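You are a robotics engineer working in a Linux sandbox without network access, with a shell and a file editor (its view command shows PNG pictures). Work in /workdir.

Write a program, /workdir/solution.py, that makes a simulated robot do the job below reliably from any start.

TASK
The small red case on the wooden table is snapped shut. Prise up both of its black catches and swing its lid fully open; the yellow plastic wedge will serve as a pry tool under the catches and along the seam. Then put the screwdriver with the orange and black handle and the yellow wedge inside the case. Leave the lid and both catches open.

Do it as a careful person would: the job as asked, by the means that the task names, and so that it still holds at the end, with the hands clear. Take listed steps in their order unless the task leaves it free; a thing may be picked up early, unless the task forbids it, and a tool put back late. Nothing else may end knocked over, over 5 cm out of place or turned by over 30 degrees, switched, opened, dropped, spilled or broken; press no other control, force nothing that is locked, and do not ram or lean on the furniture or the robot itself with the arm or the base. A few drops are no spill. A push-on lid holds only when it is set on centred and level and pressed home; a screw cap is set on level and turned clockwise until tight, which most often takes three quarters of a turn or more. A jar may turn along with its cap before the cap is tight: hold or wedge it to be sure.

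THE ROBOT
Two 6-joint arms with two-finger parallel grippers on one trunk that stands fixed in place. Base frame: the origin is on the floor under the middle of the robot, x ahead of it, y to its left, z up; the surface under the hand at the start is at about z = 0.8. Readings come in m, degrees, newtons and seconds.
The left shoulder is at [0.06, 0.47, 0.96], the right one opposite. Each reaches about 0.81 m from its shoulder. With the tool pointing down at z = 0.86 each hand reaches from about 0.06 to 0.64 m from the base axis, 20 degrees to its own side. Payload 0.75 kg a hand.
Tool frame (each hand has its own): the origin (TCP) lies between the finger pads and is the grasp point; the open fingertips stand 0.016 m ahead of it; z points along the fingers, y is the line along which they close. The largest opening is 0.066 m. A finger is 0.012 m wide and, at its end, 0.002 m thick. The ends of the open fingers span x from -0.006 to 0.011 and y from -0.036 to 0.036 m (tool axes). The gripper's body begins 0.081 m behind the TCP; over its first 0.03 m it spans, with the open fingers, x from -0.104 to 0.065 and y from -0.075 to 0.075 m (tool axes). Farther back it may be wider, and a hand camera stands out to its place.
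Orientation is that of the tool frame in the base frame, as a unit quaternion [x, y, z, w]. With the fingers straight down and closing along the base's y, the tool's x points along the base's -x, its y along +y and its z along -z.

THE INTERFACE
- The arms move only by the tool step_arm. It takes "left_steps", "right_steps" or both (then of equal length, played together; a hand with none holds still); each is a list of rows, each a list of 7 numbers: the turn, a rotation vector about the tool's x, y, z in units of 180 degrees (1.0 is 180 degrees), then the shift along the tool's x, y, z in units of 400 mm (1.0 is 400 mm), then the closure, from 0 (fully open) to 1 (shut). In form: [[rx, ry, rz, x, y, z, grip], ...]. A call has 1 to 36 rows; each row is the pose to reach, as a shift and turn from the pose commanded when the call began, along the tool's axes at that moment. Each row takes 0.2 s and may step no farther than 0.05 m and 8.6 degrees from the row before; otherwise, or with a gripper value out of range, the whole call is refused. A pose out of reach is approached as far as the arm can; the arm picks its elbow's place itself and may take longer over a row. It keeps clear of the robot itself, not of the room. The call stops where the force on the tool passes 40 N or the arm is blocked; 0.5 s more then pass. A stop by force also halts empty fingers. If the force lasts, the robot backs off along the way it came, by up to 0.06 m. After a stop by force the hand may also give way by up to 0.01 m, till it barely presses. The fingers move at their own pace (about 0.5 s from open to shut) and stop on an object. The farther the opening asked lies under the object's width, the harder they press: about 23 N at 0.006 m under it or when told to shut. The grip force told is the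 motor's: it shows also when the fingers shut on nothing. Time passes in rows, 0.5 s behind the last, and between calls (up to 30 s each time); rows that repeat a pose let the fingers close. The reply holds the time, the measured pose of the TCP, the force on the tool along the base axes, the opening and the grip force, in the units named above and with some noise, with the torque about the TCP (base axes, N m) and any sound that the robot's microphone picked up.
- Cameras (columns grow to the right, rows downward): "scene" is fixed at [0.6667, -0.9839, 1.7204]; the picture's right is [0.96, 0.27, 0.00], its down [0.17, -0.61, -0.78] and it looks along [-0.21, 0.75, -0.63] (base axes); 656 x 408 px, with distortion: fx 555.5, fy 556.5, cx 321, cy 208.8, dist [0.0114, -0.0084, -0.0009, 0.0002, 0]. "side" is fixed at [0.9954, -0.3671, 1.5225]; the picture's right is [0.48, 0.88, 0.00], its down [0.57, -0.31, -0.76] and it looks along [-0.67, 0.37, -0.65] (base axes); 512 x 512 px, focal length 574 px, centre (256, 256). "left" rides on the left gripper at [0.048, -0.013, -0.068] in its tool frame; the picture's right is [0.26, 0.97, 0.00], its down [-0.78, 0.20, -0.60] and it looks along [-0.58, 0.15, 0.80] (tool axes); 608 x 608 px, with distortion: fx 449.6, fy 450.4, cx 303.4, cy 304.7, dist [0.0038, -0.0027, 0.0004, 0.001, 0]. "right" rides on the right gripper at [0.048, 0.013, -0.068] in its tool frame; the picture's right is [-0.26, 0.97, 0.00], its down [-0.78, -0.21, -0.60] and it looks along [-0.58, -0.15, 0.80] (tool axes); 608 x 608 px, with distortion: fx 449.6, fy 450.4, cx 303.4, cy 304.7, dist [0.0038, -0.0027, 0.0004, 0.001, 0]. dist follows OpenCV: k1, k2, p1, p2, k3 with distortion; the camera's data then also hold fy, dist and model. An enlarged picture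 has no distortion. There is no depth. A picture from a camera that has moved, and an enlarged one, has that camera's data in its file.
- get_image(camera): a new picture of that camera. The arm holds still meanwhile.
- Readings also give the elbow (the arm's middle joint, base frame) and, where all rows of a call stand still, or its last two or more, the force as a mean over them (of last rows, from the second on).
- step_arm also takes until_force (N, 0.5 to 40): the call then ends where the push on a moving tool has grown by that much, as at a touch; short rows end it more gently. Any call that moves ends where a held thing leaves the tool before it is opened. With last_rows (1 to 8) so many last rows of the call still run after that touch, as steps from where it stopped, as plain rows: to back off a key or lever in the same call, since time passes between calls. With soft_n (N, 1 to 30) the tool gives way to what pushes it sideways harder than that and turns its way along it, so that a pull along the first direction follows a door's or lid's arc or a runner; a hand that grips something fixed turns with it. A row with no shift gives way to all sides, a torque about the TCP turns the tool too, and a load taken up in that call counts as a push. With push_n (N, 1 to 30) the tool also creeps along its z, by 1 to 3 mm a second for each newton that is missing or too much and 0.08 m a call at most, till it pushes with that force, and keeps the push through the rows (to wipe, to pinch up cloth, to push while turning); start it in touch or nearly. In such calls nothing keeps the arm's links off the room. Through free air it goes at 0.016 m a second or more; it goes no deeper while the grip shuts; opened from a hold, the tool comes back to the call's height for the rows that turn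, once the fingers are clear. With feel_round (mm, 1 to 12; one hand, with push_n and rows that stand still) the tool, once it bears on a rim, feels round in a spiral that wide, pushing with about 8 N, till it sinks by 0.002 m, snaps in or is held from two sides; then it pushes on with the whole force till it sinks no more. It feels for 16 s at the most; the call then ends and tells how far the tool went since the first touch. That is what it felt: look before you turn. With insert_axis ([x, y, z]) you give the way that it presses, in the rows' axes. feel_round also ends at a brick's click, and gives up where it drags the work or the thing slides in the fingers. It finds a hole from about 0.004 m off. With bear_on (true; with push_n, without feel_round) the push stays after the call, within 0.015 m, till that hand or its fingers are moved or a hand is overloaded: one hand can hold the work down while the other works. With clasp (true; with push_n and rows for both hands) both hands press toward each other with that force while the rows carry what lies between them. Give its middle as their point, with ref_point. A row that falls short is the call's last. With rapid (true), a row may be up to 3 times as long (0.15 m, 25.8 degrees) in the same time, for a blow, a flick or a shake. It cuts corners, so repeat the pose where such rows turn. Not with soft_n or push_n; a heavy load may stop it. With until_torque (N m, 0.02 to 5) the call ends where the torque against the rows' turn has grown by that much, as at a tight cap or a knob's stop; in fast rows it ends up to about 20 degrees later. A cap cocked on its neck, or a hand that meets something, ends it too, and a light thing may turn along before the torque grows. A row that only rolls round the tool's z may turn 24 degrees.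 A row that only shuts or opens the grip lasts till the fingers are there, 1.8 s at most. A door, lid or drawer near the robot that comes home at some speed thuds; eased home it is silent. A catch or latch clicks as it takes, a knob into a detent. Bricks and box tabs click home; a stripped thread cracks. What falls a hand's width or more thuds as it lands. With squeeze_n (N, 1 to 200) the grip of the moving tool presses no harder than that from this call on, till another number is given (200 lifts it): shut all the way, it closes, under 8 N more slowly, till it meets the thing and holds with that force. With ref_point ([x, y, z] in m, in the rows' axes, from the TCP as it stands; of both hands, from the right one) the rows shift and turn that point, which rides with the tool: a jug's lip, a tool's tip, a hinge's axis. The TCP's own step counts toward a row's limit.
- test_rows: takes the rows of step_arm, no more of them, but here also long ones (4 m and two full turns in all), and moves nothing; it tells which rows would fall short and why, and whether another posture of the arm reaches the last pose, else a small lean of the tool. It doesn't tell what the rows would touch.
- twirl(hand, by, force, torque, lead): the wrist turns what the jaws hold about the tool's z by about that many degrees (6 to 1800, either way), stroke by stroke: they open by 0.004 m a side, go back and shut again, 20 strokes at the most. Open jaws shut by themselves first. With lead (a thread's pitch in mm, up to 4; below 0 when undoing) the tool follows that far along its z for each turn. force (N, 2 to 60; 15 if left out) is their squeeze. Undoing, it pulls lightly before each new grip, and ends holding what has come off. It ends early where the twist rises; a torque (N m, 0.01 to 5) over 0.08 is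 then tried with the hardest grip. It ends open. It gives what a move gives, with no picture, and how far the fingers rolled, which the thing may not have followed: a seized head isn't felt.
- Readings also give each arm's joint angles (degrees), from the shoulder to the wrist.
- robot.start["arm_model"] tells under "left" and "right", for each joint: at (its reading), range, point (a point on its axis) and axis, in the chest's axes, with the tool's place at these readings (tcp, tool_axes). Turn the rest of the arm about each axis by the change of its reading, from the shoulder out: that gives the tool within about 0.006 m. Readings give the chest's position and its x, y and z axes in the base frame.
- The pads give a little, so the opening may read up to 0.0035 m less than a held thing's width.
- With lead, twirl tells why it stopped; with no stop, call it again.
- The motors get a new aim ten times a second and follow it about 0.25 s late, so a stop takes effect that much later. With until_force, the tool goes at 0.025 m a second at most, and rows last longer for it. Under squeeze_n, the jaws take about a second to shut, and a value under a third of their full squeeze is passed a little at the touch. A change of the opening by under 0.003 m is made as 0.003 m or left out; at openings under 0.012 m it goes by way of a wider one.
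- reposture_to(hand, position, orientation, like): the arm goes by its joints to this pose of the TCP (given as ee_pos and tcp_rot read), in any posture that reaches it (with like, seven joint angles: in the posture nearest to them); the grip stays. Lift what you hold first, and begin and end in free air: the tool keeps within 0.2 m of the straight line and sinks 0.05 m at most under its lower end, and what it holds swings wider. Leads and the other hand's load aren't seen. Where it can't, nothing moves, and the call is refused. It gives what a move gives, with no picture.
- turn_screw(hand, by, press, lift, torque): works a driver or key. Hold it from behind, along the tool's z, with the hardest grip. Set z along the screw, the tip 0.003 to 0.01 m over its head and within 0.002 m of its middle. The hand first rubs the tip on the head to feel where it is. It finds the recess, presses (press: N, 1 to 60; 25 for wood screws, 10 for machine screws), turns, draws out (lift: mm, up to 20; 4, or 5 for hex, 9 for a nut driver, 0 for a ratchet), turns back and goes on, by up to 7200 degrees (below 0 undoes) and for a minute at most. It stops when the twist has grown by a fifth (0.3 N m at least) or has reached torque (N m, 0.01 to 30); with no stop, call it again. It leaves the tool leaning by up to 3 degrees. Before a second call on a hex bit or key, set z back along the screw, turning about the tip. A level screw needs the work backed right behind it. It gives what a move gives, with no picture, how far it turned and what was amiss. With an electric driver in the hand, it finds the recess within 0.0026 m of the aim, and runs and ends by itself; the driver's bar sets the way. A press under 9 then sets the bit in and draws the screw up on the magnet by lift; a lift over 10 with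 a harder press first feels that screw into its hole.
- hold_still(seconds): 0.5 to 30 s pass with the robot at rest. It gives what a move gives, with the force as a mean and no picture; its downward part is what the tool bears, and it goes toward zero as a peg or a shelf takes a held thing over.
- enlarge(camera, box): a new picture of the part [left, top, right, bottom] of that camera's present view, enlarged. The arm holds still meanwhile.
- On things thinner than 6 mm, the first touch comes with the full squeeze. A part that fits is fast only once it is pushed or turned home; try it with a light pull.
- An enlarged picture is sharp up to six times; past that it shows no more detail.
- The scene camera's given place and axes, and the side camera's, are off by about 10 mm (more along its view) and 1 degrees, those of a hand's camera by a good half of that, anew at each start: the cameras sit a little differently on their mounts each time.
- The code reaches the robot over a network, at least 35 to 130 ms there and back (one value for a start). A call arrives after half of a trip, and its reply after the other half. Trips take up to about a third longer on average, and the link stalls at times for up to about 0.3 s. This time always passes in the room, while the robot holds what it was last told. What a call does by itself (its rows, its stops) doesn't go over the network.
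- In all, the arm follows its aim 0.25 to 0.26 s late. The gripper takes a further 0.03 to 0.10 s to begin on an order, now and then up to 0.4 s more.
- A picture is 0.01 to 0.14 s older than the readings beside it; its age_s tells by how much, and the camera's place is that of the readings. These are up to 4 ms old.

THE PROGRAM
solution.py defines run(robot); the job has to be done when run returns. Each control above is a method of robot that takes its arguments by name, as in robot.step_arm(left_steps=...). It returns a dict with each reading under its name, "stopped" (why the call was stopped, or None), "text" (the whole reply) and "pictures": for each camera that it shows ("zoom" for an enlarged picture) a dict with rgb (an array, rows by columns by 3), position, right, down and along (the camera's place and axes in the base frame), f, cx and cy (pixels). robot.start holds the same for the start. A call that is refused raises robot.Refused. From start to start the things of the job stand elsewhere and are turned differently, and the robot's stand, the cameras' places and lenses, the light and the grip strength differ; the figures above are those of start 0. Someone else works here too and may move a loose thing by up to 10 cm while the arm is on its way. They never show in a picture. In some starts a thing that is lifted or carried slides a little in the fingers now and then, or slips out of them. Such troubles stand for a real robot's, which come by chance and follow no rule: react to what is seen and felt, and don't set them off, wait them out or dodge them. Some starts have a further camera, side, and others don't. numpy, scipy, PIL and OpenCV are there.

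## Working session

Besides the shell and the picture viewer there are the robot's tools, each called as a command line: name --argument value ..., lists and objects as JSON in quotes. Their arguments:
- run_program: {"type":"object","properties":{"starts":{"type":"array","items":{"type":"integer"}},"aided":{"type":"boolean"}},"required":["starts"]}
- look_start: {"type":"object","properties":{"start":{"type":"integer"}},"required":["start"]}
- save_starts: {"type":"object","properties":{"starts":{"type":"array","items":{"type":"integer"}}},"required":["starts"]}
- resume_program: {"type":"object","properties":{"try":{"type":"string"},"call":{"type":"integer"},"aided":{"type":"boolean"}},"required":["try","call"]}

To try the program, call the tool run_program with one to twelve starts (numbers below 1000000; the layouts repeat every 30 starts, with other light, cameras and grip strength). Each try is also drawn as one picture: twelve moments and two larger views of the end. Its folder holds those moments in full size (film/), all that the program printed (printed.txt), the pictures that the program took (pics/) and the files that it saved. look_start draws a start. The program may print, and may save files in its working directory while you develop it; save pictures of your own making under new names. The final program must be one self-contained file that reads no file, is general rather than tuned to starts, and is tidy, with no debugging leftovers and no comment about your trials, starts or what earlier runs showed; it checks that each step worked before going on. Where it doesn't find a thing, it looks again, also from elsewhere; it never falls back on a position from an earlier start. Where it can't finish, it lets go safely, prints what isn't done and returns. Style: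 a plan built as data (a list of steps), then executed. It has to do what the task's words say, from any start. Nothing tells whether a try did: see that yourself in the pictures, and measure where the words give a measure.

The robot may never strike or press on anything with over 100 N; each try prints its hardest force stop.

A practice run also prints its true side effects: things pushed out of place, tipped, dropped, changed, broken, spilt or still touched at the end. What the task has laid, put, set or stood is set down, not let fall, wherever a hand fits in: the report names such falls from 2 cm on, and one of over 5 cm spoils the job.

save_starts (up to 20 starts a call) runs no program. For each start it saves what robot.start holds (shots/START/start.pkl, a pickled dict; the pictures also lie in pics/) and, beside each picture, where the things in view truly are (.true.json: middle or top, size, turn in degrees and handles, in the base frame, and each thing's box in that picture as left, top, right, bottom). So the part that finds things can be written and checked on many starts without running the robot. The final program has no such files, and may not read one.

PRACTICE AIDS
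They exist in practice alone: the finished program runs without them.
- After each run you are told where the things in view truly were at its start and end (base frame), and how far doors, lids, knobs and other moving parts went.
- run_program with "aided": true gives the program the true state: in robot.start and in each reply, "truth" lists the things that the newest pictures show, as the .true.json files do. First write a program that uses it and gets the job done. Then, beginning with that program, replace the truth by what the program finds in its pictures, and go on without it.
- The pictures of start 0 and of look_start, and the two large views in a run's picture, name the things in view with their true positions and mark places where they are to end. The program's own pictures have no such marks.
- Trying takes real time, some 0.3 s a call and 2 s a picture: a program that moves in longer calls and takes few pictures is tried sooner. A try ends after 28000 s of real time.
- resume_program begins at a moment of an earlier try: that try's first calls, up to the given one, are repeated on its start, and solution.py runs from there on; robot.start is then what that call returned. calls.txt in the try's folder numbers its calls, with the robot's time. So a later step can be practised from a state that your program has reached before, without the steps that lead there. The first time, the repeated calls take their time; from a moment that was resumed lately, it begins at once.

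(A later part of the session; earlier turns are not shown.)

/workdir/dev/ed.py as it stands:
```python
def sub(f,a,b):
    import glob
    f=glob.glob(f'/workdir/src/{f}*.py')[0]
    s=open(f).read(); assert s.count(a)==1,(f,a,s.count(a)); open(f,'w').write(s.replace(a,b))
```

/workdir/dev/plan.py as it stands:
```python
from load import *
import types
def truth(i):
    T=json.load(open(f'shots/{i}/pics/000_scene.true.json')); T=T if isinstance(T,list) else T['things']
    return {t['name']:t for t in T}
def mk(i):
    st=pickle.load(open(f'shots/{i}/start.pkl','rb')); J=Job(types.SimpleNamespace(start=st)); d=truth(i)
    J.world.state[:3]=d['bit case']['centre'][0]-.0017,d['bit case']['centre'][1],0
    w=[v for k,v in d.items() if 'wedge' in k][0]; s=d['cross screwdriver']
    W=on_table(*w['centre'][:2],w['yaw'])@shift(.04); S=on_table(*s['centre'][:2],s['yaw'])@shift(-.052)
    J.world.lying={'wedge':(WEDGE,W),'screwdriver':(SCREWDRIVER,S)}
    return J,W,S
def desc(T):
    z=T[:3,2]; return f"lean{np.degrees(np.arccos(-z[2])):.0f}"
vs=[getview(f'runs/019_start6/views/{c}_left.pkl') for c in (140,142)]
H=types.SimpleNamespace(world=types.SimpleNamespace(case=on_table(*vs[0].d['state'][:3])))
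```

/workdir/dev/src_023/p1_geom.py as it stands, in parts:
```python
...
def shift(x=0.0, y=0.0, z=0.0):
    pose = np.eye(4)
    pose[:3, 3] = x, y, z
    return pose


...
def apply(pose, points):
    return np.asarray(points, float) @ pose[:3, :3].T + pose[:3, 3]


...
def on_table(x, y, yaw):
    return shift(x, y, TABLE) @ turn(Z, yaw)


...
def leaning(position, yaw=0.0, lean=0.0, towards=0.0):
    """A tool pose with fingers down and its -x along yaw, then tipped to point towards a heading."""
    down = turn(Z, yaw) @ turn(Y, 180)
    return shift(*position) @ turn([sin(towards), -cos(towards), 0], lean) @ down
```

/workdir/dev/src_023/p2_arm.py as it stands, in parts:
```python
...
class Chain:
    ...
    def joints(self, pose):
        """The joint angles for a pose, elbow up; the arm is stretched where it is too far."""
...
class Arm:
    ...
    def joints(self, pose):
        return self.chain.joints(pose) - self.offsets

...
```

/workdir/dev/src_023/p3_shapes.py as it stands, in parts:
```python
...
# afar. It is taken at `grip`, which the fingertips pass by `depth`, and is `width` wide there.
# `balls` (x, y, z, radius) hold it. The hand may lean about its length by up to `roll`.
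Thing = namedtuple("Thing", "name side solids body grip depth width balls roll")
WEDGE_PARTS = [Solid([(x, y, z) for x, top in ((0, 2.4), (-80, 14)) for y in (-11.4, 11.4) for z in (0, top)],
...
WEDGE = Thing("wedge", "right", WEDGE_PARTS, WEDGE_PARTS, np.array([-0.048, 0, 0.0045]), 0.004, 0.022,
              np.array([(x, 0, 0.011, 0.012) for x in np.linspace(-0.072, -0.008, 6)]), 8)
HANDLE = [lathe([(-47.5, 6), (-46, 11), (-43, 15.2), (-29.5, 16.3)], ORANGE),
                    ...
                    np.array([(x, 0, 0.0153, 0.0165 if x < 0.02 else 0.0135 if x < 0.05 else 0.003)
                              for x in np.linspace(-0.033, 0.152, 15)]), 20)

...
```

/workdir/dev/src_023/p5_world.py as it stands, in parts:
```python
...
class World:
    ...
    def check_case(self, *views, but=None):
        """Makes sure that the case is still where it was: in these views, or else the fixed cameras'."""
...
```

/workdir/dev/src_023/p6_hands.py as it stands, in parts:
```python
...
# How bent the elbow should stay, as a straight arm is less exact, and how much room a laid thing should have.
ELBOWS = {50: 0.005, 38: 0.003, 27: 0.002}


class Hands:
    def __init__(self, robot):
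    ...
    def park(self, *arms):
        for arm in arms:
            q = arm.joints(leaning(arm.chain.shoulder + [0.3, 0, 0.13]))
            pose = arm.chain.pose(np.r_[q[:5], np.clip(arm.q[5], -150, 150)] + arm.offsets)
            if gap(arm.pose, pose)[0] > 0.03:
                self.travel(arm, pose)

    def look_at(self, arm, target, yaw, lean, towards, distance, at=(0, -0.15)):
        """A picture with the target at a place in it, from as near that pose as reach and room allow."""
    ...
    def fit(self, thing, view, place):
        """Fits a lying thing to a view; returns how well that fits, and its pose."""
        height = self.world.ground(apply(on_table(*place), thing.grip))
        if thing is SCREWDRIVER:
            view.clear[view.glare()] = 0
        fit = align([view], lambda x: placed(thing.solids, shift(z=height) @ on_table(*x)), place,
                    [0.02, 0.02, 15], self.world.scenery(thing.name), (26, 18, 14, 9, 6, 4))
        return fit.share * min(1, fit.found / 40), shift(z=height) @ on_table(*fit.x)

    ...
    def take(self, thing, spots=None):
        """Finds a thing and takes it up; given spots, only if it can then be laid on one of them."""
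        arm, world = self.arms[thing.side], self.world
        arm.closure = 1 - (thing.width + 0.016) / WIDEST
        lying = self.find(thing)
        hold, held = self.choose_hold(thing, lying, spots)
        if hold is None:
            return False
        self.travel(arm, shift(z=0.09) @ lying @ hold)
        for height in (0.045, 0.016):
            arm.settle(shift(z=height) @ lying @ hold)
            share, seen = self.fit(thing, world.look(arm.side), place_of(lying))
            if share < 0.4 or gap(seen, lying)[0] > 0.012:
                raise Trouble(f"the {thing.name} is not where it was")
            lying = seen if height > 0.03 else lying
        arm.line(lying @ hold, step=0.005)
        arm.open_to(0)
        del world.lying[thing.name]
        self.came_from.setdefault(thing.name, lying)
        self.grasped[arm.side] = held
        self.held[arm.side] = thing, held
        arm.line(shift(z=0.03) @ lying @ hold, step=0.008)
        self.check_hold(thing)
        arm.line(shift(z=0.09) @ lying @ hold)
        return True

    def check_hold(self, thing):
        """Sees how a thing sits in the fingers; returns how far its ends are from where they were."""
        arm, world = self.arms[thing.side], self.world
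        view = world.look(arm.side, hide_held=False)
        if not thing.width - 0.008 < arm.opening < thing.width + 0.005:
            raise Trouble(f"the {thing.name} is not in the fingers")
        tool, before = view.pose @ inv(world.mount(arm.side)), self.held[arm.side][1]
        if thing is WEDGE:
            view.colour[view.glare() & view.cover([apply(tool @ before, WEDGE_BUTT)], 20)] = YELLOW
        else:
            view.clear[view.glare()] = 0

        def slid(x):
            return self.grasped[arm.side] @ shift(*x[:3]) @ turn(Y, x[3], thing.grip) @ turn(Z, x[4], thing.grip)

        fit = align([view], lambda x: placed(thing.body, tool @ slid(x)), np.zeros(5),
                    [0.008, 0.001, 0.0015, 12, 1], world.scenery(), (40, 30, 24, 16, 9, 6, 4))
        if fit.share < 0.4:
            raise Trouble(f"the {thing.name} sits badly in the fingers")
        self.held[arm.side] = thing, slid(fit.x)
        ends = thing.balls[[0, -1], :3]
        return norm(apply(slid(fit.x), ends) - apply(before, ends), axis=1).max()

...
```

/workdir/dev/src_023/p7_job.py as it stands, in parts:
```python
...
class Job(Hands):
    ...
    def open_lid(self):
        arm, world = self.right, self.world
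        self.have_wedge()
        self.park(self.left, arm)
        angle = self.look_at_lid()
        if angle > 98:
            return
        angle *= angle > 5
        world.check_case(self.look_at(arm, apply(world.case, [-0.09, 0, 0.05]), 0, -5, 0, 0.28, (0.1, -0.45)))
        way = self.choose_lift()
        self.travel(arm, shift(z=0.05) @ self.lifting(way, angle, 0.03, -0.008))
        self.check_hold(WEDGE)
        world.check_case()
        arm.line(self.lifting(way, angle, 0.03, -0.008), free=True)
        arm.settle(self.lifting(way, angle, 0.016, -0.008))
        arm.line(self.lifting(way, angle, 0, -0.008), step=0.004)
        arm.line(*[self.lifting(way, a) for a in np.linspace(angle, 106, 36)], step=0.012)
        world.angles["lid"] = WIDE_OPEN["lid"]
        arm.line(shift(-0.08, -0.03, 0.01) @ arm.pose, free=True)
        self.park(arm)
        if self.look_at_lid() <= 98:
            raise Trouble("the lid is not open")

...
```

View /workdir/dev/a.png

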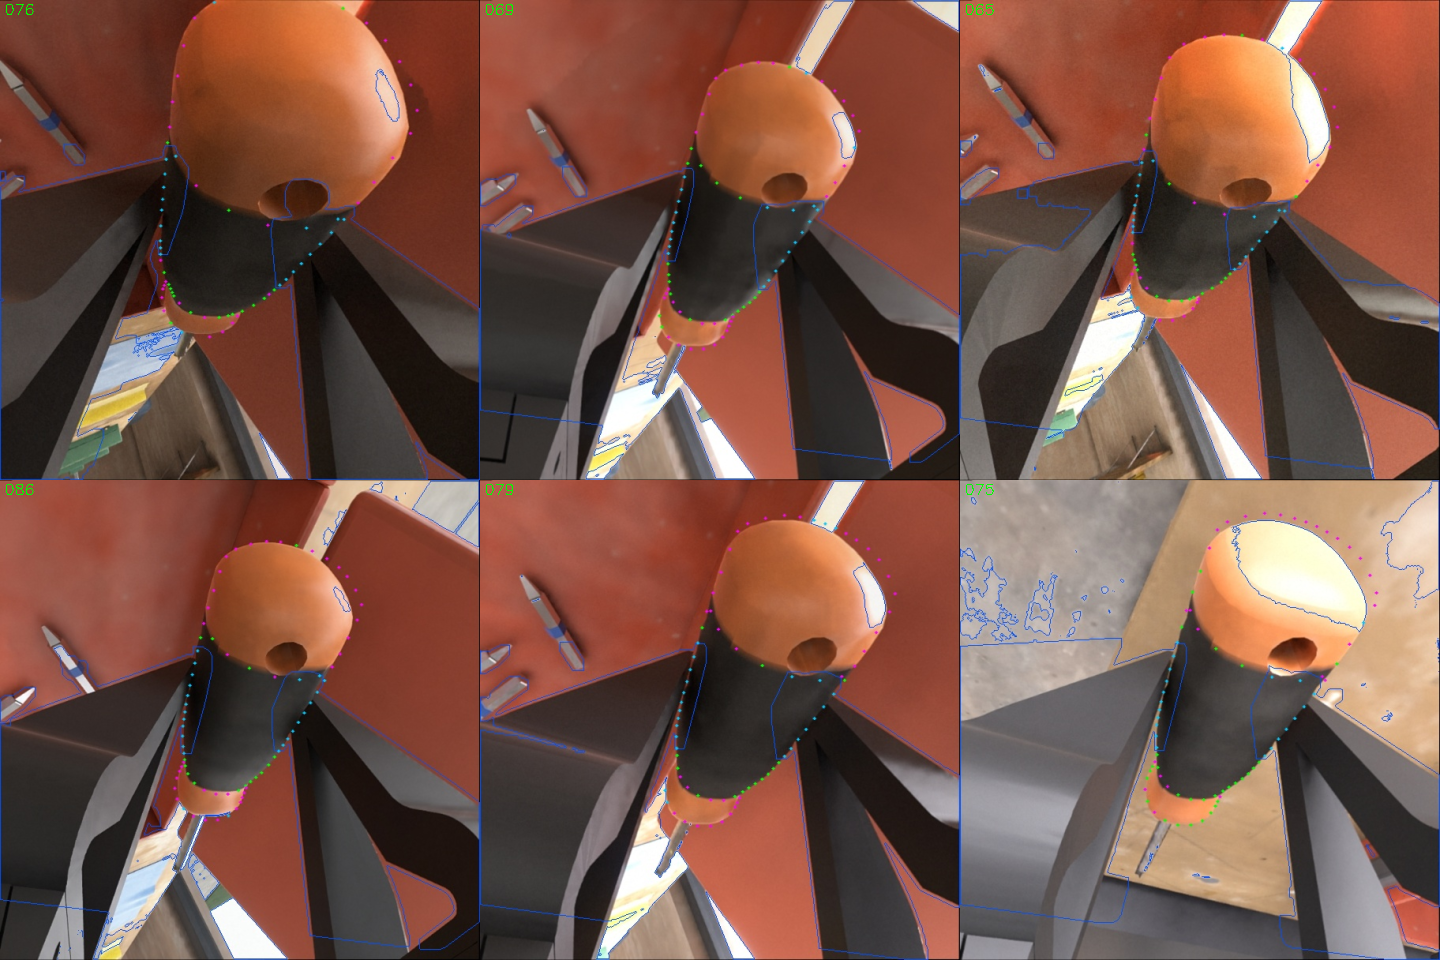

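```bash
cd /workdir; cat > dev/track.py <<'E'
import sys,glob,pickle,numpy as np
# usage: track.py runprefix : changes of true places of things that are not held
for run in sorted(glob.glob(f'/workdir/runs/{sys.argv[1]}*')):
    last={}; print('##',run.split('/')[-1])
    for f in sorted(glob.glob(run+'/views/*.pkl')):
        d=pickle.load(open(f,'rb'))
        for n,t in d['truth'].items():
            if 'catch' in n or 'lid' in n or 'bit' in n and 'case' not in n: continue
            c=t.get('centre') or t.get('top')
            if c is None: continue
            c=np.array(c)
            if ('wedge' in n and 'right' in d['held']) or ('screwdriver' in n and 'left' in d['held']): continue
            if n in last and (np.linalg.norm(c-last[n][0])>.004): print('  ',f.split('/')[-1][:-4],n,last[n],'->',c,t.get('yaw'))
            last[n]=(c,t.get('yaw'))
E
python dev/track.py 02 | cut -c1-170; python - <<'E'
import pickle,glob
d=pickle.load(open(sorted(glob.glob('/workdir/runs/023_start46/views/*.pkl'))[-1],'rb'))
for n,t in d['truth'].items(): print(n,t)
E
```

```text
## 020_start1
## 020_start6
## 021_start1
## 021_start6
## 022_start1
   066_scene cross screwdriver (array([0.333, 0.174, 0.815]), 86.0) -> [0.5   0.219 0.815] 10.0
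   177_scene cross screwdriver (array([0.5  , 0.219, 0.815]), 10.0) -> [0.403 0.008 0.82 ] -100.0
   200_scene tile wedge (array([ 0.38 , -0.203,  0.807]), -136.0) -> [ 0.508 -0.069  0.812] 29.0
## 022_start6
   150_scene cross screwdriver (array([0.327, 0.207, 0.815]), -16.0) -> [0.535 0.014 0.82 ] -81.0
   173_scene tile wedge (array([ 0.327, -0.179,  0.807]), 116.0) -> [ 0.485 -0.067  0.812] 30.0
## 023_start30
   048_right cotton rag (array([ 0.59 , -0.449,  0.801]), None) -> [ 0.59  -0.751  0.803] None
   051_right cotton rag (array([ 0.59 , -0.751,  0.803]), None) -> [ 0.59  -0.449  0.801] None
   161_left cross screwdriver (array([0.535, 0.223, 0.815]), 175.0) -> [0.47  0.178 0.815] -10.0
   182_left cross screwdriver (array([0.47 , 0.178, 0.815]), -10.0) -> [ 0.583 -0.012  0.82 ] -84.0
   202_right tile wedge (array([ 0.48 , -0.31 ,  0.807]), -7.0) -> [ 0.531 -0.102  0.812] 19.0
## 023_start32
   113_scene tile wedge (array([ 0.576, -0.19 ,  0.807]), 63.0) -> [ 0.565 -0.278  0.807] -54.0
   116_right cotton rag (array([ 0.64 , -0.449,  0.801]), None) -> [ 0.64  -0.751  0.803] None
   119_right cotton rag (array([ 0.64 , -0.751,  0.803]), None) -> [ 0.64  -0.449  0.801] None
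   146_scene bit case (array([0.519, 0.047, 0.821]), -90.0) -> [0.523 0.048 0.821] -90.0
   174_left cross screwdriver (array([0.363, 0.267, 0.815]), 173.0) -> [0.586 0.051 0.82 ] -83.0
   195_right tile wedge (array([ 0.565, -0.278,  0.807]), -54.0) -> [ 0.517 -0.027  0.812] -119.0
## 023_start34
   047_right cotton rag (array([ 0.59 , -0.499,  0.801]), None) -> [ 0.59  -0.801  0.803] None
   061_left cotton rag (array([ 0.59 , -0.801,  0.803]), None) -> [ 0.59  -0.499  0.801] None
## 023_start43
   165_left cross screwdriver (array([0.436, 0.237, 0.815]), -142.0) -> [ 0.58  -0.018  0.82 ] -85.0
   185_right tile wedge (array([ 0.555, -0.199,  0.807]), -9.0) -> [ 0.534 -0.086  0.812] 54.0
## 023_start46
   121_scene tile wedge (array([ 0.524, -0.202,  0.807]), 162.0) -> [ 0.46  -0.473  0.802] 157.0
   124_right cotton rag (array([ 0.59 , -0.449,  0.801]), None) -> [ 0.59  -0.751  0.803] None
   138_left cotton rag (array([ 0.59 , -0.751,  0.803]), None) -> [ 0.59  -0.449  0.801] None
   155_scene bit case (array([ 0.522, -0.02 ,  0.821]), -90.0) -> [ 0.528 -0.021  0.821] -89.0
   189_left cross screwdriver (array([0.605, 0.217, 0.815]), 162.0) -> [0.498 0.162 0.815] -169.0
   218_left cross screwdriver (array([0.498, 0.162, 0.815]), -169.0) -> [ 0.592 -0.011  0.82 ] -81.0
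   239_right tile wedge (array([ 0.46 , -0.473,  0.802]), 157.0) -> [ 0.522 -0.111  0.806] 15.0
## 023_start49
   129_scene tile wedge (array([ 0.254, -0.194,  0.807]), -163.0) -> [ 0.269 -0.08   0.807] 171.0
   160_scene bit case (array([ 0.422, -0.069,  0.821]), -90.0) -> [ 0.427 -0.069  0.821] -90.0
   188_left cross screwdriver (array([0.416, 0.209, 0.815]), -166.0) -> [ 0.494 -0.066  0.82 ] -82.0
   208_right tile wedge (array([ 0.269, -0.08 ,  0.807]), 171.0) -> [ 0.441 -0.142  0.812] 30.0
bit case left catch {'name': 'bit case left catch', 'centre': [0.395, 0.053, 0.828], 'handles': [[0.377, 0.053, 0.83]], 'moves': 'turns', 'axis': [0.03, -1.0, 0.0], 'pivot': [0.424, 0.054, 0.822], 'now': 80.0, 'shut_open': [0.0, 80.0]}
bit case right catch {'name': 'bit case right catch', 'centre': [0.4, -0.102, 0.828], 'handles': [[0.381, -0.102, 0.83]], 'moves': 'turns', 'axis': [0.03, -1.0, 0.0], 'pivot': [0.429, -0.101, 0.822], 'now': 80.0, 'shut_open': [0.0, 80.0]}
bit case lid {'name': 'bit case lid', 'centre': [0.663, -0.017, 0.935], 'handles': [[0.686, -0.017, 1.027]], 'moves': 'turns', 'axis': [-0.03, 1.0, 0.0], 'pivot': [0.625, -0.018, 0.843], 'now': 105.0, 'shut_open': [0.0, 105.0]}
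cross screwdriver {'name': 'cross screwdriver', 'centre': [0.592, -0.011, 0.82], 'size': [0.204, 0.034, 0.031], 'yaw': -81.0, 'tilt': 0, 'foot_top_z': [0.805, 0.836], 'handles': [[0.583, 0.045, 0.82]]}
tile wedge {'name': 'tile wedge', 'centre': [0.522, -0.111, 0.806], 'size': [0.08, 0.022, 0.014], 'yaw': 15.0, 'tilt': 171, 'foot_top_z': [0.793, 0.819]}
bit case {'name': 'bit case', 'centre': [0.527, -0.021, 0.821], 'size': [0.278, 0.19, 0.042], 'yaw': -88.0, 'tilt': 0, 'foot_top_z': [0.8, 0.842]}
hammer {'name': 'hammer', 'centre': [0.381, -0.47, 0.816], 'size': [0.31, 0.106, 0.031], 'yaw': -90.0, 'tilt': 0, 'foot_top_z': [0.8, 0.831], 'handles': [[0.381, -0.4, 0.813]]}
tape measure {'name': 'tape measure', 'centre': [0.33, -0.73, 0.833], 'size': [0.072, 0.032, 0.067], 'yaw': -90.0, 'tilt': 1, 'foot_top_z': [0.8, 0.867]}
cotton rag {'name': 'cotton rag', 'centre': [0.59, -0.449, 0.801], 'corners': [[0.473, -0.334, 0.801], [0.471, -0.567, 0.801], [0.709, -0.565, 0.801], [0.707, -0.331, 0.801]], 'top_z': 0.81, 'own_corners': [[0.473, -0.334, 0.801], [0.471, -0.567, 0.801], [0.709, -0.565, 0.801], [0.707, -0.331, 0.801]], 'lies_open': 0.99}
bit case inside {'name': 'bit case inside', 'top': [0.527, -0.021, 0.805], 'size': [0.226, 0.166], 'yaw': -88.0}
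driver bit {'name': 'driver bit', 'centre': [0.487, -0.01, 0.808], 'size': [0.05, 0.007, 0.006], 'yaw': 69.0, 'tilt': 0, 'foot_top_z': [0.805, 0.811]}
```

```bash
cd /workdir; python - <<'E'
import sys; sys.path.insert(0,'dev')
from ed import sub
sub('p6','''ELBOWS = {50: 0.005, 38: 0.003, 27: 0.002}
''','''ELBOWS = {50: 0.005, 38: 0.003, 27: 0.002}
# Where a loaded hand waits, in the case's frame: low over the table.
WAITING = {"left": (0, 0.2, 0.11), "right": (0, -0.42, 0.1)}
''')
sub('p6','''            q = arm.joints(leaning(arm.chain.shoulder + [0.3, 0, 0.13]))
''','''            low, high = apply(self.world.case, WAITING[arm.side]), arm.chain.shoulder + [0.3, 0, 0.13]
            q = arm.joints(leaning(low if arm.side in self.held else high))
''')
sub('p6','''        return fit.share * min(1, fit.found / 40), shift(z=height) @ on_table(*fit.x)''','''        return fit.share * min(1, fit.found / 25), shift(z=height) @ on_table(*fit.x)''')
sub('p6','''            if share < 0.4 or gap(seen, lying)[0] > 0.012:''','''            if share < thing.plain or gap(seen, lying)[0] > 0.012:''')
sub('p6','''        if fit.share < 0.4:
''','''        if fit.share < thing.plain:
''')
sub('p3','''The hand may lean about its length by up to `roll`.
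Thing = namedtuple("Thing", "name side solids body grip depth width balls roll")''','''The hand may lean about its length by up to `roll`. From close
# by, a share `plain` of its outline shows at the least.
Thing = namedtuple("Thing", "name side solids body grip depth width balls roll plain")''')
sub('p3','''np.linspace(-0.072, -0.008, 6)]), 8)''','''np.linspace(-0.072, -0.008, 6)]), 8, 0.45)''')
sub('p3','''np.linspace(-0.033, 0.152, 15)]), 20)''','''np.linspace(-0.033, 0.152, 15)]), 20, 0.28)''')
sub('p7','''        world.check_case(self.look_at(arm, apply(world.case, [-0.09, 0, 0.05]), 0, -5, 0, 0.28, (0.1, -0.45)))
''','''        world.check_case(self.look_at(self.left, apply(world.case, [-0.07, 0, 0.05]), -90, 15, -70, 0.28))
        self.park(self.left)
''')
E
cat solution.py; cat dev/t18.py | head -40
```

```text
import sys; sys.path.insert(0,'/workdir/dev')
import harness
def run(robot): harness.run(robot)
from plan import *
import sys
SP={th.name:Hands.free_spots(H,th,vs,INSIDE,FLOOR) for th in (SCREWDRIVER,WEDGE)}
def p(T): return (round(T[0,3]*1000),round(T[1,3]*1000),round(heading(T[:3,0])))
for i in range(20):
    J,W,S=mk(i); out=[i]; t=time.time(); w=J.world
    try:
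        hold,held=J.choose_hold(WEDGE,W,None); out+=['W',desc(W@hold),round(J.right.joints(W@hold)[2])]
        del w.lying['wedge']; J.held['right']=WEDGE,held
        for side in ('right','left'):
            way,h=J.choose_pry(side); out+=[way]
        out+=[J.choose_lift()]
        w.angles.update(WIDE_OPEN)
        hold,held=J.choose_hold(SCREWDRIVER,S,SP['screwdriver'])
        if hold is not None:
            out+=['S',desc(S@hold),round(J.left.joints(S@hold)[2])]
            del w.lying['screwdriver']; J.held['left']=SCREWDRIVER,held
            pose=J.choose_laying(SCREWDRIVER,SP['screwdriver']); T=pose@held
            out+=[p(T),desc(pose),round(J.left.joints(w.case@pose)[2])]
            w.lying['screwdriver']=SCREWDRIVER,w.case@T
            sp=[(r,s) for r,s in SP['wedge'] if room_between(moved(WEDGE.balls,s),moved(SCREWDRIVER.balls,T))>.005]
            pose=J.choose_laying(WEDGE,sp); out+=['W',p(pose@J.held['right'][1]@shift(-.048)),desc(pose),round(J.right.joints(w.case@pose)[2])]
    except (Trouble,StopIteration) as e: out+=['!!',e]
    print(*out,f'{time.time()-t:.1f}s')
```

run_program --starts '[63,65,67,68,69,70,71,72,74,75,77,78]' --aided true

```text
start 63: the program ran to its end; ended at 494 s after 214 calls; force stops 0; side effects: none; picture: runs/024_start63/film.png
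truly, at the start (base frame, m): bit case left catch middle [0.37, 0.018, 0.852], turned to -0.0 degrees (shut 0.0, open 80.0); bit case right catch middle [0.37, -0.137, 0.852], turned to -0.0 degrees (shut 0.0, open 80.0); bit case lid middle [0.47, -0.06, 0.856], turned to -0.0 degrees (shut 0.0, open 105.0); cross screwdriver middle [0.336, 0.206, 0.815], turned 59.0 degrees; tile wedge middle [0.442, -0.394, 0.807], turned 83.0 degrees; bit case middle [0.47, -0.06, 0.821], turned -90.0 degrees
truly, at the end (base frame, m): bit case left catch middle [0.34, 0.017, 0.828], turned to 80.0 degrees (shut 0.0, open 80.0); bit case right catch middle [0.341, -0.138, 0.828], turned to 80.0 degrees (shut 0.0, open 80.0); bit case lid middle [0.606, -0.059, 0.935], turned to 105.0 degrees (shut 0.0, open 105.0); cross screwdriver middle [0.538, -0.05, 0.821], turned -79.0 degrees; bit case inside top [0.471, -0.06, 0.805], turned -90.0 degrees; tile wedge middle [0.487, -0.133, 0.812], turned -150.0 degrees; hammer middle [0.33, -0.51, 0.816], turned -90.0 degrees; tape measure middle [0.33, -0.73, 0.833], turned -90.0 degrees; cotton rag middle [0.59, -0.449, 0.801], its own corners [[0.473, -0.334, 0.801], [0.471, -0.567, 0.801], [0.709, -0.565, 0.801], [0.707, -0.331, 0.801]], 99% lying open
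truly, parts that move: bit case left catch turns from 0 (shut) to 80 (open) degrees: -0 at the start, -0 to 80 on the way, 80 at the end; bit case right catch turns from 0 (shut) to 80 (open) degrees: -0 at the start, -0 to 80 on the way, 80 at the end; bit case lid turns from 0 (shut) to 105 (open) degrees: -0 at the start, -0 to 105 on the way, 105 at the end
!! 118: Could not swing the lid open: stopped in row 15 (right hand): the held thing left the tool
!! 163: Could not put the screwdriver inside: the screwdriver is not where it was

start 65: the program ran to its end; ended at 387 s after 175 calls; force stops 0; side effects: none; picture: runs/024_start65/film.png
truly, at the start (base frame, m): bit case left catch middle [0.37, 0.12, 0.852], turned to -0.0 degrees (shut 0.0, open 80.0); bit case right catch middle [0.37, -0.035, 0.852], turned to -0.0 degrees (shut 0.0, open 80.0); bit case lid middle [0.469, 0.042, 0.856], turned to -0.0 degrees (shut 0.0, open 105.0); cross screwdriver middle [0.509, 0.251, 0.815], turned 15.0 degrees; tile wedge middle [0.447, -0.154, 0.807], turned -125.0 degrees; bit case middle [0.47, 0.042, 0.821], turned -90.0 degrees
truly, at the end (base frame, m): bit case left catch middle [0.341, 0.118, 0.828], turned to 80.0 degrees (shut 0.0, open 80.0); bit case right catch middle [0.343, -0.037, 0.828], turned to 80.0 degrees (shut 0.0, open 80.0); bit case lid middle [0.608, 0.044, 0.935], turned to 105.0 degrees (shut 0.0, open 105.0); cross screwdriver middle [0.537, 0.038, 0.82], turned -81.0 degrees; bit case inside top [0.472, 0.042, 0.805], turned -89.0 degrees; tile wedge middle [0.492, -0.032, 0.812], turned -141.0 degrees; hammer middle [0.33, -0.408, 0.816], turned -90.0 degrees; tape measure middle [0.33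, -0.73, 0.833], turned -90.0 degrees; cotton rag middle [0.59, -0.449, 0.801], its own corners [[0.474, -0.334, 0.801], [0.471, -0.567, 0.801], [0.709, -0.565, 0.801], [0.708, -0.331, 0.801]], 99% lying open
truly, parts that move: bit case left catch turns from 0 (shut) to 80 (open) degrees: -0 at the start, -0 to 80 on the way, 80 at the end; bit case right catch turns from 0 (shut) to 80 (open) degrees: -0 at the start, -0 to 80 on the way, 80 at the end; bit case lid turns from 0 (shut) to 105 (open) degrees: -0 at the start, -0 to 105 on the way, 105 at the end

start 67: the program ran to its end; ended at 430 s after 192 calls; force stops 0; side effects: none; picture: runs/024_start67/film.png
truly, at the start (base frame, m): bit case left catch middle [0.328, 0.058, 0.852], turned to -0.0 degrees (shut 0.0, open 80.0); bit case right catch middle [0.328, -0.097, 0.852], turned to -0.0 degrees (shut 0.0, open 80.0); bit case lid middle [0.428, -0.02, 0.856], turned to -0.0 degrees (shut 0.0, open 105.0); cross screwdriver middle [0.298, 0.225, 0.815], turned -153.0 degrees; tile wedge middle [0.271, -0.165, 0.807], turned -37.0 degrees; bit case middle [0.428, -0.02, 0.821], turned -90.0 degrees
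truly, at the end (base frame, m): bit case left catch middle [0.298, 0.058, 0.828], turned to 80.0 degrees (shut 0.0, open 80.0); bit case right catch middle [0.299, -0.097, 0.828], turned to 80.0 degrees (shut 0.0, open 80.0); bit case lid middle [0.564, -0.019, 0.935], turned to 105.0 degrees (shut 0.0, open 105.0); cross screwdriver middle [0.489, -0.016, 0.82], turned -84.0 degrees; bit case inside top [0.429, -0.019, 0.805], turned -90.0 degrees; tile wedge middle [0.434, -0.098, 0.812], turned 30.0 degrees; hammer middle [0.288, -0.47, 0.816], turned -90.0 degrees; cotton rag middle [0.59, -0.449, 0.801], its own corners [[0.473, -0.334, 0.801], [0.471, -0.567, 0.801], [0.709, -0.565, 0.801], [0.707, -0.331, 0.801]], 99% lying open; tape measure middle [0.33, -0.73, 0.833], turned -90.0 degrees
truly, parts that move: bit case left catch turns from 0 (shut) to 80 (open) degrees: -0 at the start, -0 to 80 on the way, 80 at the end; bit case right catch turns from 0 (shut) to 80 (open) degrees: -0 at the start, -0 to 80 on the way, 80 at the end; bit case lid turns from 0 (shut) to 105 (open) degrees: -0 at the start, -0 to 105 on the way, 105 at the end
!! 140: Could not put the screwdriver inside: the screwdriver is not where it was

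start 68: the program ran to its end; ended at 421 s after 180 calls; force stops 0; side effects: none; picture: runs/024_start68/film.png
truly, at the start (base frame, m): bit case left catch middle [0.37, 0.086, 0.852], turned to -0.0 degrees (shut 0.0, open 80.0); bit case right catch middle [0.37, -0.069, 0.852], turned to -0.0 degrees (shut 0.0, open 80.0); bit case lid middle [0.47, 0.008, 0.856], turned to -0.0 degrees (shut 0.0, open 105.0); cross screwdriver middle [0.544, 0.256, 0.815], turned -13.0 degrees; tile wedge middle [0.436, -0.245, 0.807], turned 44.0 degrees; bit case middle [0.47, 0.008, 0.821], turned -90.0 degrees
truly, at the end (base frame, m): bit case left catch middle [0.338, 0.084, 0.828], turned to 80.0 degrees (shut 0.0, open 80.0); bit case right catch middle [0.34, -0.071, 0.828], turned to 80.0 degrees (shut 0.0, open 80.0); bit case lid middle [0.605, 0.01, 0.935], turned to 105.0 degrees (shut 0.0, open 105.0); cross screwdriver middle [0.533, 0.012, 0.82], turned -80.0 degrees; bit case inside top [0.469, 0.008, 0.805], turned -89.0 degrees; tile wedge middle [0.487, -0.067, 0.812], turned -150.0 degrees; hammer middle [0.33, -0.442, 0.816], turned -90.0 degrees; cotton rag middle [0.59, -0.449, 0.801], its own corners [[0.473, -0.334, 0.801], [0.471, -0.567, 0.801], [0.709, -0.565, 0.801], [0.707, -0.331, 0.801]], 99% lying open
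truly, parts that move: bit case left catch turns from 0 (shut) to 80 (open) degrees: -0 at the start, -0 to 80 on the way, 80 at the end; bit case right catch turns from 0 (shut) to 80 (open) degrees: -0 at the start, -0 to 80 on the way, 80 at the end; bit case lid turns from 0 (shut) to 105 (open) degrees: -0 at the start, -0 to 105 on the way, 105 at the end

start 69: the program ran to its end; ended at 434 s after 184 calls; force stops 0; side effects: none; picture: runs/024_start69/film.png
truly, at the start (base frame, m): bit case left catch middle [0.357, 0.058, 0.852], turned to -0.0 degrees (shut 0.0, open 80.0); bit case right catch middle [0.357, -0.097, 0.852], turned to -0.0 degrees (shut 0.0, open 80.0); bit case lid middle [0.457, -0.02, 0.856], turned to -0.0 degrees (shut 0.0, open 105.0); cross screwdriver middle [0.327, 0.238, 0.815], turned 134.0 degrees; tile wedge middle [0.522, -0.283, 0.807], turned -177.0 degrees; bit case middle [0.457, -0.02, 0.821], turned -90.0 degrees
truly, at the end (base frame, m): bit case left catch middle [0.328, 0.057, 0.828], turned to 80.0 degrees (shut 0.0, open 80.0); bit case right catch middle [0.329, -0.098, 0.828], turned to 80.0 degrees (shut 0.0, open 80.0); bit case lid middle [0.594, -0.019, 0.935], turned to 105.0 degrees (shut 0.0, open 105.0); cross screwdriver middle [0.522, -0.016, 0.82], turned -82.0 degrees; bit case inside top [0.458, -0.02, 0.805], turned -90.0 degrees; tile wedge middle [0.475, -0.095, 0.812], turned -150.0 degrees; hammer middle [0.317, -0.47, 0.816], turned -90.0 degrees; tape measure middle [0.38, -0.73, 0.833], turned -90.0 degrees; cotton rag middle [0.64, -0.449, 0.801], its own corners [[0.523, -0.334, 0.801], [0.521, -0.567, 0.801], [0.759, -0.565, 0.801], [0.757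, -0.331, 0.801]], 99% lying open
truly, parts that move: bit case left catch turns from 0 (shut) to 80 (open) degrees: -0 at the start, -0 to 80 on the way, 80 at the end; bit case right catch turns from 0 (shut) to 80 (open) degrees: -0 at the start, -0 to 80 on the way, 80 at the end; bit case lid turns from 0 (shut) to 105 (open) degrees: -0 at the start, -0 to 105 on the way, 105 at the end

start 70: the program ran to its end; ended at 402 s after 178 calls; force stops 0; side effects: none; picture: runs/024_start70/film.png
truly, at the start (base frame, m): bit case left catch middle [0.37, 0.119, 0.852], turned to -0.0 degrees (shut 0.0, open 80.0); bit case right catch middle [0.37, -0.036, 0.852], turned to -0.0 degrees (shut 0.0, open 80.0); bit case lid middle [0.47, 0.041, 0.856], turned to -0.0 degrees (shut 0.0, open 105.0); cross screwdriver middle [0.553, 0.254, 0.815], turned -13.0 degrees; tile wedge middle [0.466, -0.207, 0.807], turned -77.0 degrees; bit case middle [0.47, 0.041, 0.821], turned -90.0 degrees
truly, at the end (base frame, m): bit case left catch middle [0.341, 0.119, 0.828], turned to 80.0 degrees (shut 0.0, open 80.0); bit case right catch middle [0.342, -0.036, 0.828], turned to 80.0 degrees (shut 0.0, open 80.0); bit case lid middle [0.607, 0.042, 0.935], turned to 105.0 degrees (shut 0.0, open 105.0); cross screwdriver middle [0.536, 0.046, 0.82], turned -83.0 degrees; bit case inside top [0.471, 0.042, 0.805], turned -90.0 degrees; tile wedge middle [0.483, -0.04, 0.812], turned 20.0 degrees; hammer middle [0.33, -0.409, 0.816], turned -90.0 degrees; cotton rag middle [0.59, -0.449, 0.801], its own corners [[0.473, -0.334, 0.801], [0.471, -0.567, 0.801], [0.709, -0.565, 0.801], [0.707, -0.331, 0.801]], 99% lying open; tape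 measure middle [0.33, -0.73, 0.833], turned -90.0 degrees
truly, parts that move: bit case left catch turns from 0 (shut) to 80 (open) degrees: -0 at the start, -0 to 80 on the way, 80 at the end; bit case right catch turns from 0 (shut) to 80 (open) degrees: -0 at the start, -0 to 80 on the way, 80 at the end; bit case lid turns from 0 (shut) to 105 (open) degrees: -0 at the start, -0 to 105 on the way, 105 at the end

start 71: the program ran to its end; ended at 412 s after 194 calls; force stops 0; side effects: none; picture: runs/024_start71/film.png
truly, at the start (base frame, m): bit case left catch middle [0.42, 0.105, 0.852], turned to -0.0 degrees (shut 0.0, open 80.0); bit case right catch middle [0.42, -0.05, 0.852], turned to -0.0 degrees (shut 0.0, open 80.0); bit case lid middle [0.52, 0.027, 0.856], turned to -0.0 degrees (shut 0.0, open 105.0); cross screwdriver middle [0.47, 0.276, 0.815], turned 170.0 degrees; tile wedge middle [0.313, -0.158, 0.807], turned 125.0 degrees; bit case middle [0.52, 0.027, 0.821], turned -90.0 degrees
truly, at the end (base frame, m): bit case left catch middle [0.391, 0.107, 0.828], turned to 80.0 degrees (shut 0.0, open 80.0); bit case right catch middle [0.389, -0.048, 0.828], turned to 80.0 degrees (shut 0.0, open 80.0); bit case lid middle [0.655, 0.027, 0.935], turned to 105.0 degrees (shut 0.0, open 105.0); cross screwdriver middle [0.586, 0.018, 0.82], turned 81.0 degrees; bit case inside top [0.52, 0.028, 0.805], turned -91.0 degrees; tile wedge middle [0.531, -0.038, 0.812], turned -107.0 degrees; hammer middle [0.38, -0.423, 0.816], turned -90.0 degrees; tape measure middle [0.38, -0.73, 0.833], turned -90.0 degrees; cotton rag middle [0.64, -0.449, 0.801], its own corners [[0.523, -0.334, 0.801], [0.521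, -0.567, 0.801], [0.759, -0.565, 0.801], [0.757, -0.331, 0.801]], 99% lying open
truly, parts that move: bit case left catch turns from 0 (shut) to 80 (open) degrees: -0 at the start, -0 to 80 on the way, 80 at the end; bit case right catch turns from 0 (shut) to 80 (open) degrees: -0 at the start, -0 to 80 on the way, 80 at the end; bit case lid turns from 0 (shut) to 105 (open) degrees: -0 at the start, -0 to 105 on the way, 105 at the end
!! 141: Could not put the screwdriver inside: the screwdriver is not where it was
!! 161: Could not put the screwdriver inside: there is no place for the screwdriver

start 72: the program ran to its end; ended at 400 s after 181 calls; force stops 0; side effects: none; picture: runs/024_start72/film.png
truly, at the start (base frame, m): bit case left catch middle [0.37, 0.097, 0.852], turned to -0.0 degrees (shut 0.0, open 80.0); bit case right catch middle [0.37, -0.058, 0.852], turned to -0.0 degrees (shut 0.0, open 80.0); bit case lid middle [0.47, 0.019, 0.856], turned to -0.0 degrees (shut 0.0, open 105.0); cross screwdriver middle [0.491, 0.276, 0.815], turned 10.0 degrees; tile wedge middle [0.351, -0.203, 0.807], turned 50.0 degrees; bit case middle [0.47, 0.019, 0.821], turned -90.0 degrees
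truly, at the end (base frame, m): bit case left catch middle [0.342, 0.096, 0.828], turned to 80.0 degrees (shut 0.0, open 80.0); bit case right catch middle [0.344, -0.059, 0.828], turned to 80.0 degrees (shut 0.0, open 80.0); bit case lid middle [0.609, 0.021, 0.935], turned to 105.0 degrees (shut 0.0, open 105.0); cross screwdriver middle [0.536, 0.027, 0.82], turned -83.0 degrees; bit case inside top [0.473, 0.02, 0.805], turned -89.0 degrees; tile wedge middle [0.484, -0.062, 0.812], turned 20.0 degrees; hammer middle [0.33, -0.431, 0.816], turned -90.0 degrees; tape measure middle [0.33, -0.73, 0.833], turned -90.0 degrees; cotton rag middle [0.59, -0.449, 0.801], its own corners [[0.473, -0.334, 0.801], [0.471, -0.567, 0.801], [0.709, -0.565, 0.801], [0.707, -0.331, 0.801]], 99% lying open
truly, parts that move: bit case left catch turns from 0 (shut) to 80 (open) degrees: -0 at the start, -0 to 80 on the way, 80 at the end; bit case right catch turns from 0 (shut) to 80 (open) degrees: -0 at the start, -0 to 80 on the way, 80 at the end; bit case lid turns from 0 (shut) to 105 (open) degrees: -0 at the start, -0 to 105 on the way, 105 at the end

start 74: the program ran to its end; ended at 394 s after 180 calls; force stops 0; side effects: none; picture: runs/024_start74/film.png
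truly, at the start (base frame, m): bit case left catch middle [0.37, 0.096, 0.852], turned to -0.0 degrees (shut 0.0, open 80.0); bit case right catch middle [0.37, -0.059, 0.852], turned to -0.0 degrees (shut 0.0, open 80.0); bit case lid middle [0.47, 0.018, 0.856], turned to -0.0 degrees (shut 0.0, open 105.0); cross screwdriver middle [0.33, 0.252, 0.815], turned -158.0 degrees; tile wedge middle [0.513, -0.233, 0.807], turned 16.0 degrees; bit case middle [0.47, 0.018, 0.821], turned -90.0 degrees
truly, at the end (base frame, m): bit case left catch middle [0.341, 0.095, 0.828], turned to 80.0 degrees (shut 0.0, open 80.0); bit case right catch middle [0.342, -0.06, 0.828], turned to 80.0 degrees (shut 0.0, open 80.0); bit case lid middle [0.607, 0.02, 0.935], turned to 105.0 degrees (shut 0.0, open 105.0); cross screwdriver middle [0.535, 0.018, 0.82], turned -82.0 degrees; bit case inside top [0.472, 0.019, 0.805], turned -90.0 degrees; tile wedge middle [0.484, -0.066, 0.812], turned 20.0 degrees; hammer middle [0.33, -0.432, 0.816], turned -90.0 degrees; tape measure middle [0.33, -0.73, 0.833], turned -90.0 degrees; cotton rag middle [0.59, -0.449, 0.801], its own corners [[0.473, -0.334, 0.801], [0.471, -0.567, 0.801], [0.709, -0.565, 0.801], [0.707, -0.331, 0.801]], 99% lying open
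truly, parts that move: bit case left catch turns from 0 (shut) to 80 (open) degrees: -0 at the start, -0 to 80 on the way, 80 at the end; bit case right catch turns from 0 (shut) to 80 (open) degrees: -0 at the start, -0 to 80 on the way, 80 at the end; bit case lid turns from 0 (shut) to 105 (open) degrees: -0 at the start, -0 to 105 on the way, 105 at the end

start 75: the program ran to its end; ended at 466 s after 223 calls; force stops 0; side effects: none; picture: runs/024_start75/film.png
truly, at the start (base frame, m): bit case left catch middle [0.37, 0.073, 0.852], turned to -0.0 degrees (shut 0.0, open 80.0); bit case right catch middle [0.37, -0.082, 0.852], turned to -0.0 degrees (shut 0.0, open 80.0); bit case lid middle [0.47, -0.005, 0.856], turned to -0.0 degrees (shut 0.0, open 105.0); cross screwdriver middle [0.44, 0.236, 0.815], turned -169.0 degrees; tile wedge middle [0.329, -0.252, 0.807], turned 170.0 degrees; bit case middle [0.47, -0.005, 0.821], turned -90.0 degrees
truly, at the end (base frame, m): bit case left catch middle [0.341, 0.071, 0.828], turned to 80.0 degrees (shut 0.0, open 80.0); bit case right catch middle [0.344, -0.084, 0.828], turned to 80.0 degrees (shut 0.0, open 80.0); bit case lid middle [0.608, -0.001, 0.935], turned to 105.0 degrees (shut 0.0, open 105.0); cross screwdriver middle [0.535, -0.001, 0.82], turned -83.0 degrees; bit case inside top [0.472, -0.004, 0.805], turned -89.0 degrees; tile wedge middle [0.494, -0.078, 0.812], turned -139.0 degrees; hammer middle [0.33, -0.455, 0.816], turned -90.0 degrees; tape measure middle [0.33, -0.68, 0.833], turned -90.0 degrees; cotton rag middle [0.59, -0.399, 0.801], its own corners [[0.473, -0.284, 0.801], [0.471, -0.517, 0.801], [0.709, -0.515, 0.801], [0.707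, -0.281, 0.801]], 99% lying open
truly, parts that move: bit case left catch turns from 0 (shut) to 80 (open) degrees: -0 at the start, -0 to 80 on the way, 80 at the end; bit case right catch turns from 0 (shut) to 80 (open) degrees: -0 at the start, -0 to 80 on the way, 80 at the end; bit case lid turns from 0 (shut) to 105 (open) degrees: -0 at the start, -0 to 105 on the way, 105 at the end
!! 151: Could not put the screwdriver inside: stopped in row 6 (left hand): the held thing left th
!! 169: Could not put the screwdriver inside: stopped in row 6 (left hand): the held thing left th

start 77: the program ran to its end; ended at 420 s after 188 calls; force stops 0; side effects: none; picture: runs/024_start77/film.png
truly, at the start (base frame, m): bit case left catch middle [0.37, 0.091, 0.852], turned to -0.0 degrees (shut 0.0, open 80.0); bit case right catch middle [0.37, -0.064, 0.852], turned to -0.0 degrees (shut 0.0, open 80.0); bit case lid middle [0.47, 0.013, 0.856], turned to -0.0 degrees (shut 0.0, open 105.0); cross screwdriver middle [0.358, 0.252, 0.815], turned 155.0 degrees; tile wedge middle [0.489, -0.187, 0.807], turned -114.0 degrees; bit case middle [0.47, 0.013, 0.821], turned -90.0 degrees
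truly, at the end (base frame, m): bit case left catch middle [0.342, 0.09, 0.828], turned to 80.0 degrees (shut 0.0, open 80.0); bit case right catch middle [0.342, -0.065, 0.828], turned to 80.0 degrees (shut 0.0, open 80.0); bit case lid middle [0.608, 0.015, 0.935], turned to 105.0 degrees (shut 0.0, open 105.0); cross screwdriver middle [0.538, 0.018, 0.82], turned -80.0 degrees; bit case inside top [0.472, 0.014, 0.805], turned -90.0 degrees; tile wedge middle [0.49, -0.061, 0.812], turned 30.0 degrees; hammer middle [0.33, -0.437, 0.816], turned -90.0 degrees; cotton rag middle [0.59, -0.449, 0.801], its own corners [[0.473, -0.334, 0.801], [0.471, -0.567, 0.801], [0.709, -0.565, 0.801], [0.707, -0.331, 0.801]], 99% lying open; tape measure middle [0.33, -0.73, 0.833], turned -90.0 degrees
truly, parts that move: bit case left catch turns from 0 (shut) to 80 (open) degrees: -0 at the start, -0 to 80 on the way, 80 at the end; bit case right catch turns from 0 (shut) to 80 (open) degrees: -0 at the start, -0 to 80 on the way, 80 at the end; bit case lid turns from 0 (shut) to 105 (open) degrees: -0 at the start, -0 to 105 on the way, 105 at the end

start 78: the program ran to its end; ended at 382 s after 182 calls; force stops 0; side effects: none; picture: runs/024_start78/film.png
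truly, at the start (base frame, m): bit case left catch middle [0.418, 0.058, 0.852], turned to -0.0 degrees (shut 0.0, open 80.0); bit case right catch middle [0.418, -0.097, 0.852], turned to -0.0 degrees (shut 0.0, open 80.0); bit case lid middle [0.518, -0.02, 0.856], turned to -0.0 degrees (shut 0.0, open 105.0); cross screwdriver middle [0.338, 0.216, 0.815], turned -134.0 degrees; tile wedge middle [0.316, -0.258, 0.807], turned -59.0 degrees; bit case middle [0.518, -0.02, 0.821], turned -90.0 degrees
truly, at the end (base frame, m): bit case left catch middle [0.39, 0.058, 0.828], turned to 80.0 degrees (shut 0.0, open 80.0); bit case right catch middle [0.391, -0.097, 0.828], turned to 80.0 degrees (shut 0.0, open 80.0); bit case lid middle [0.656, -0.017, 0.935], turned to 105.0 degrees (shut 0.0, open 105.0); cross screwdriver middle [0.588, -0.017, 0.82], turned -82.0 degrees; bit case inside top [0.521, -0.019, 0.805], turned -89.0 degrees; tile wedge middle [0.54, -0.097, 0.812], turned 6.0 degrees; hammer middle [0.378, -0.47, 0.816], turned -90.0 degrees; cotton rag middle [0.59, -0.449, 0.801], its own corners [[0.473, -0.334, 0.801], [0.471, -0.567, 0.801], [0.709, -0.565, 0.801], [0.707, -0.331, 0.801]], 99% lying open; tape measure middle [0.33, -0.73, 0.833], turned -90.0 degrees
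truly, parts that move: bit case left catch turns from 0 (shut) to 80 (open) degrees: -0 at the start, -0 to 80 on the way, 80 at the end; bit case right catch turns from 0 (shut) to 80 (open) degrees: -0 at the start, -0 to 80 on the way, 80 at the end; bit case lid turns from 0 (shut) to 105 (open) degrees: -0 at the start, -0 to 105 on the way, 105 at the end
```

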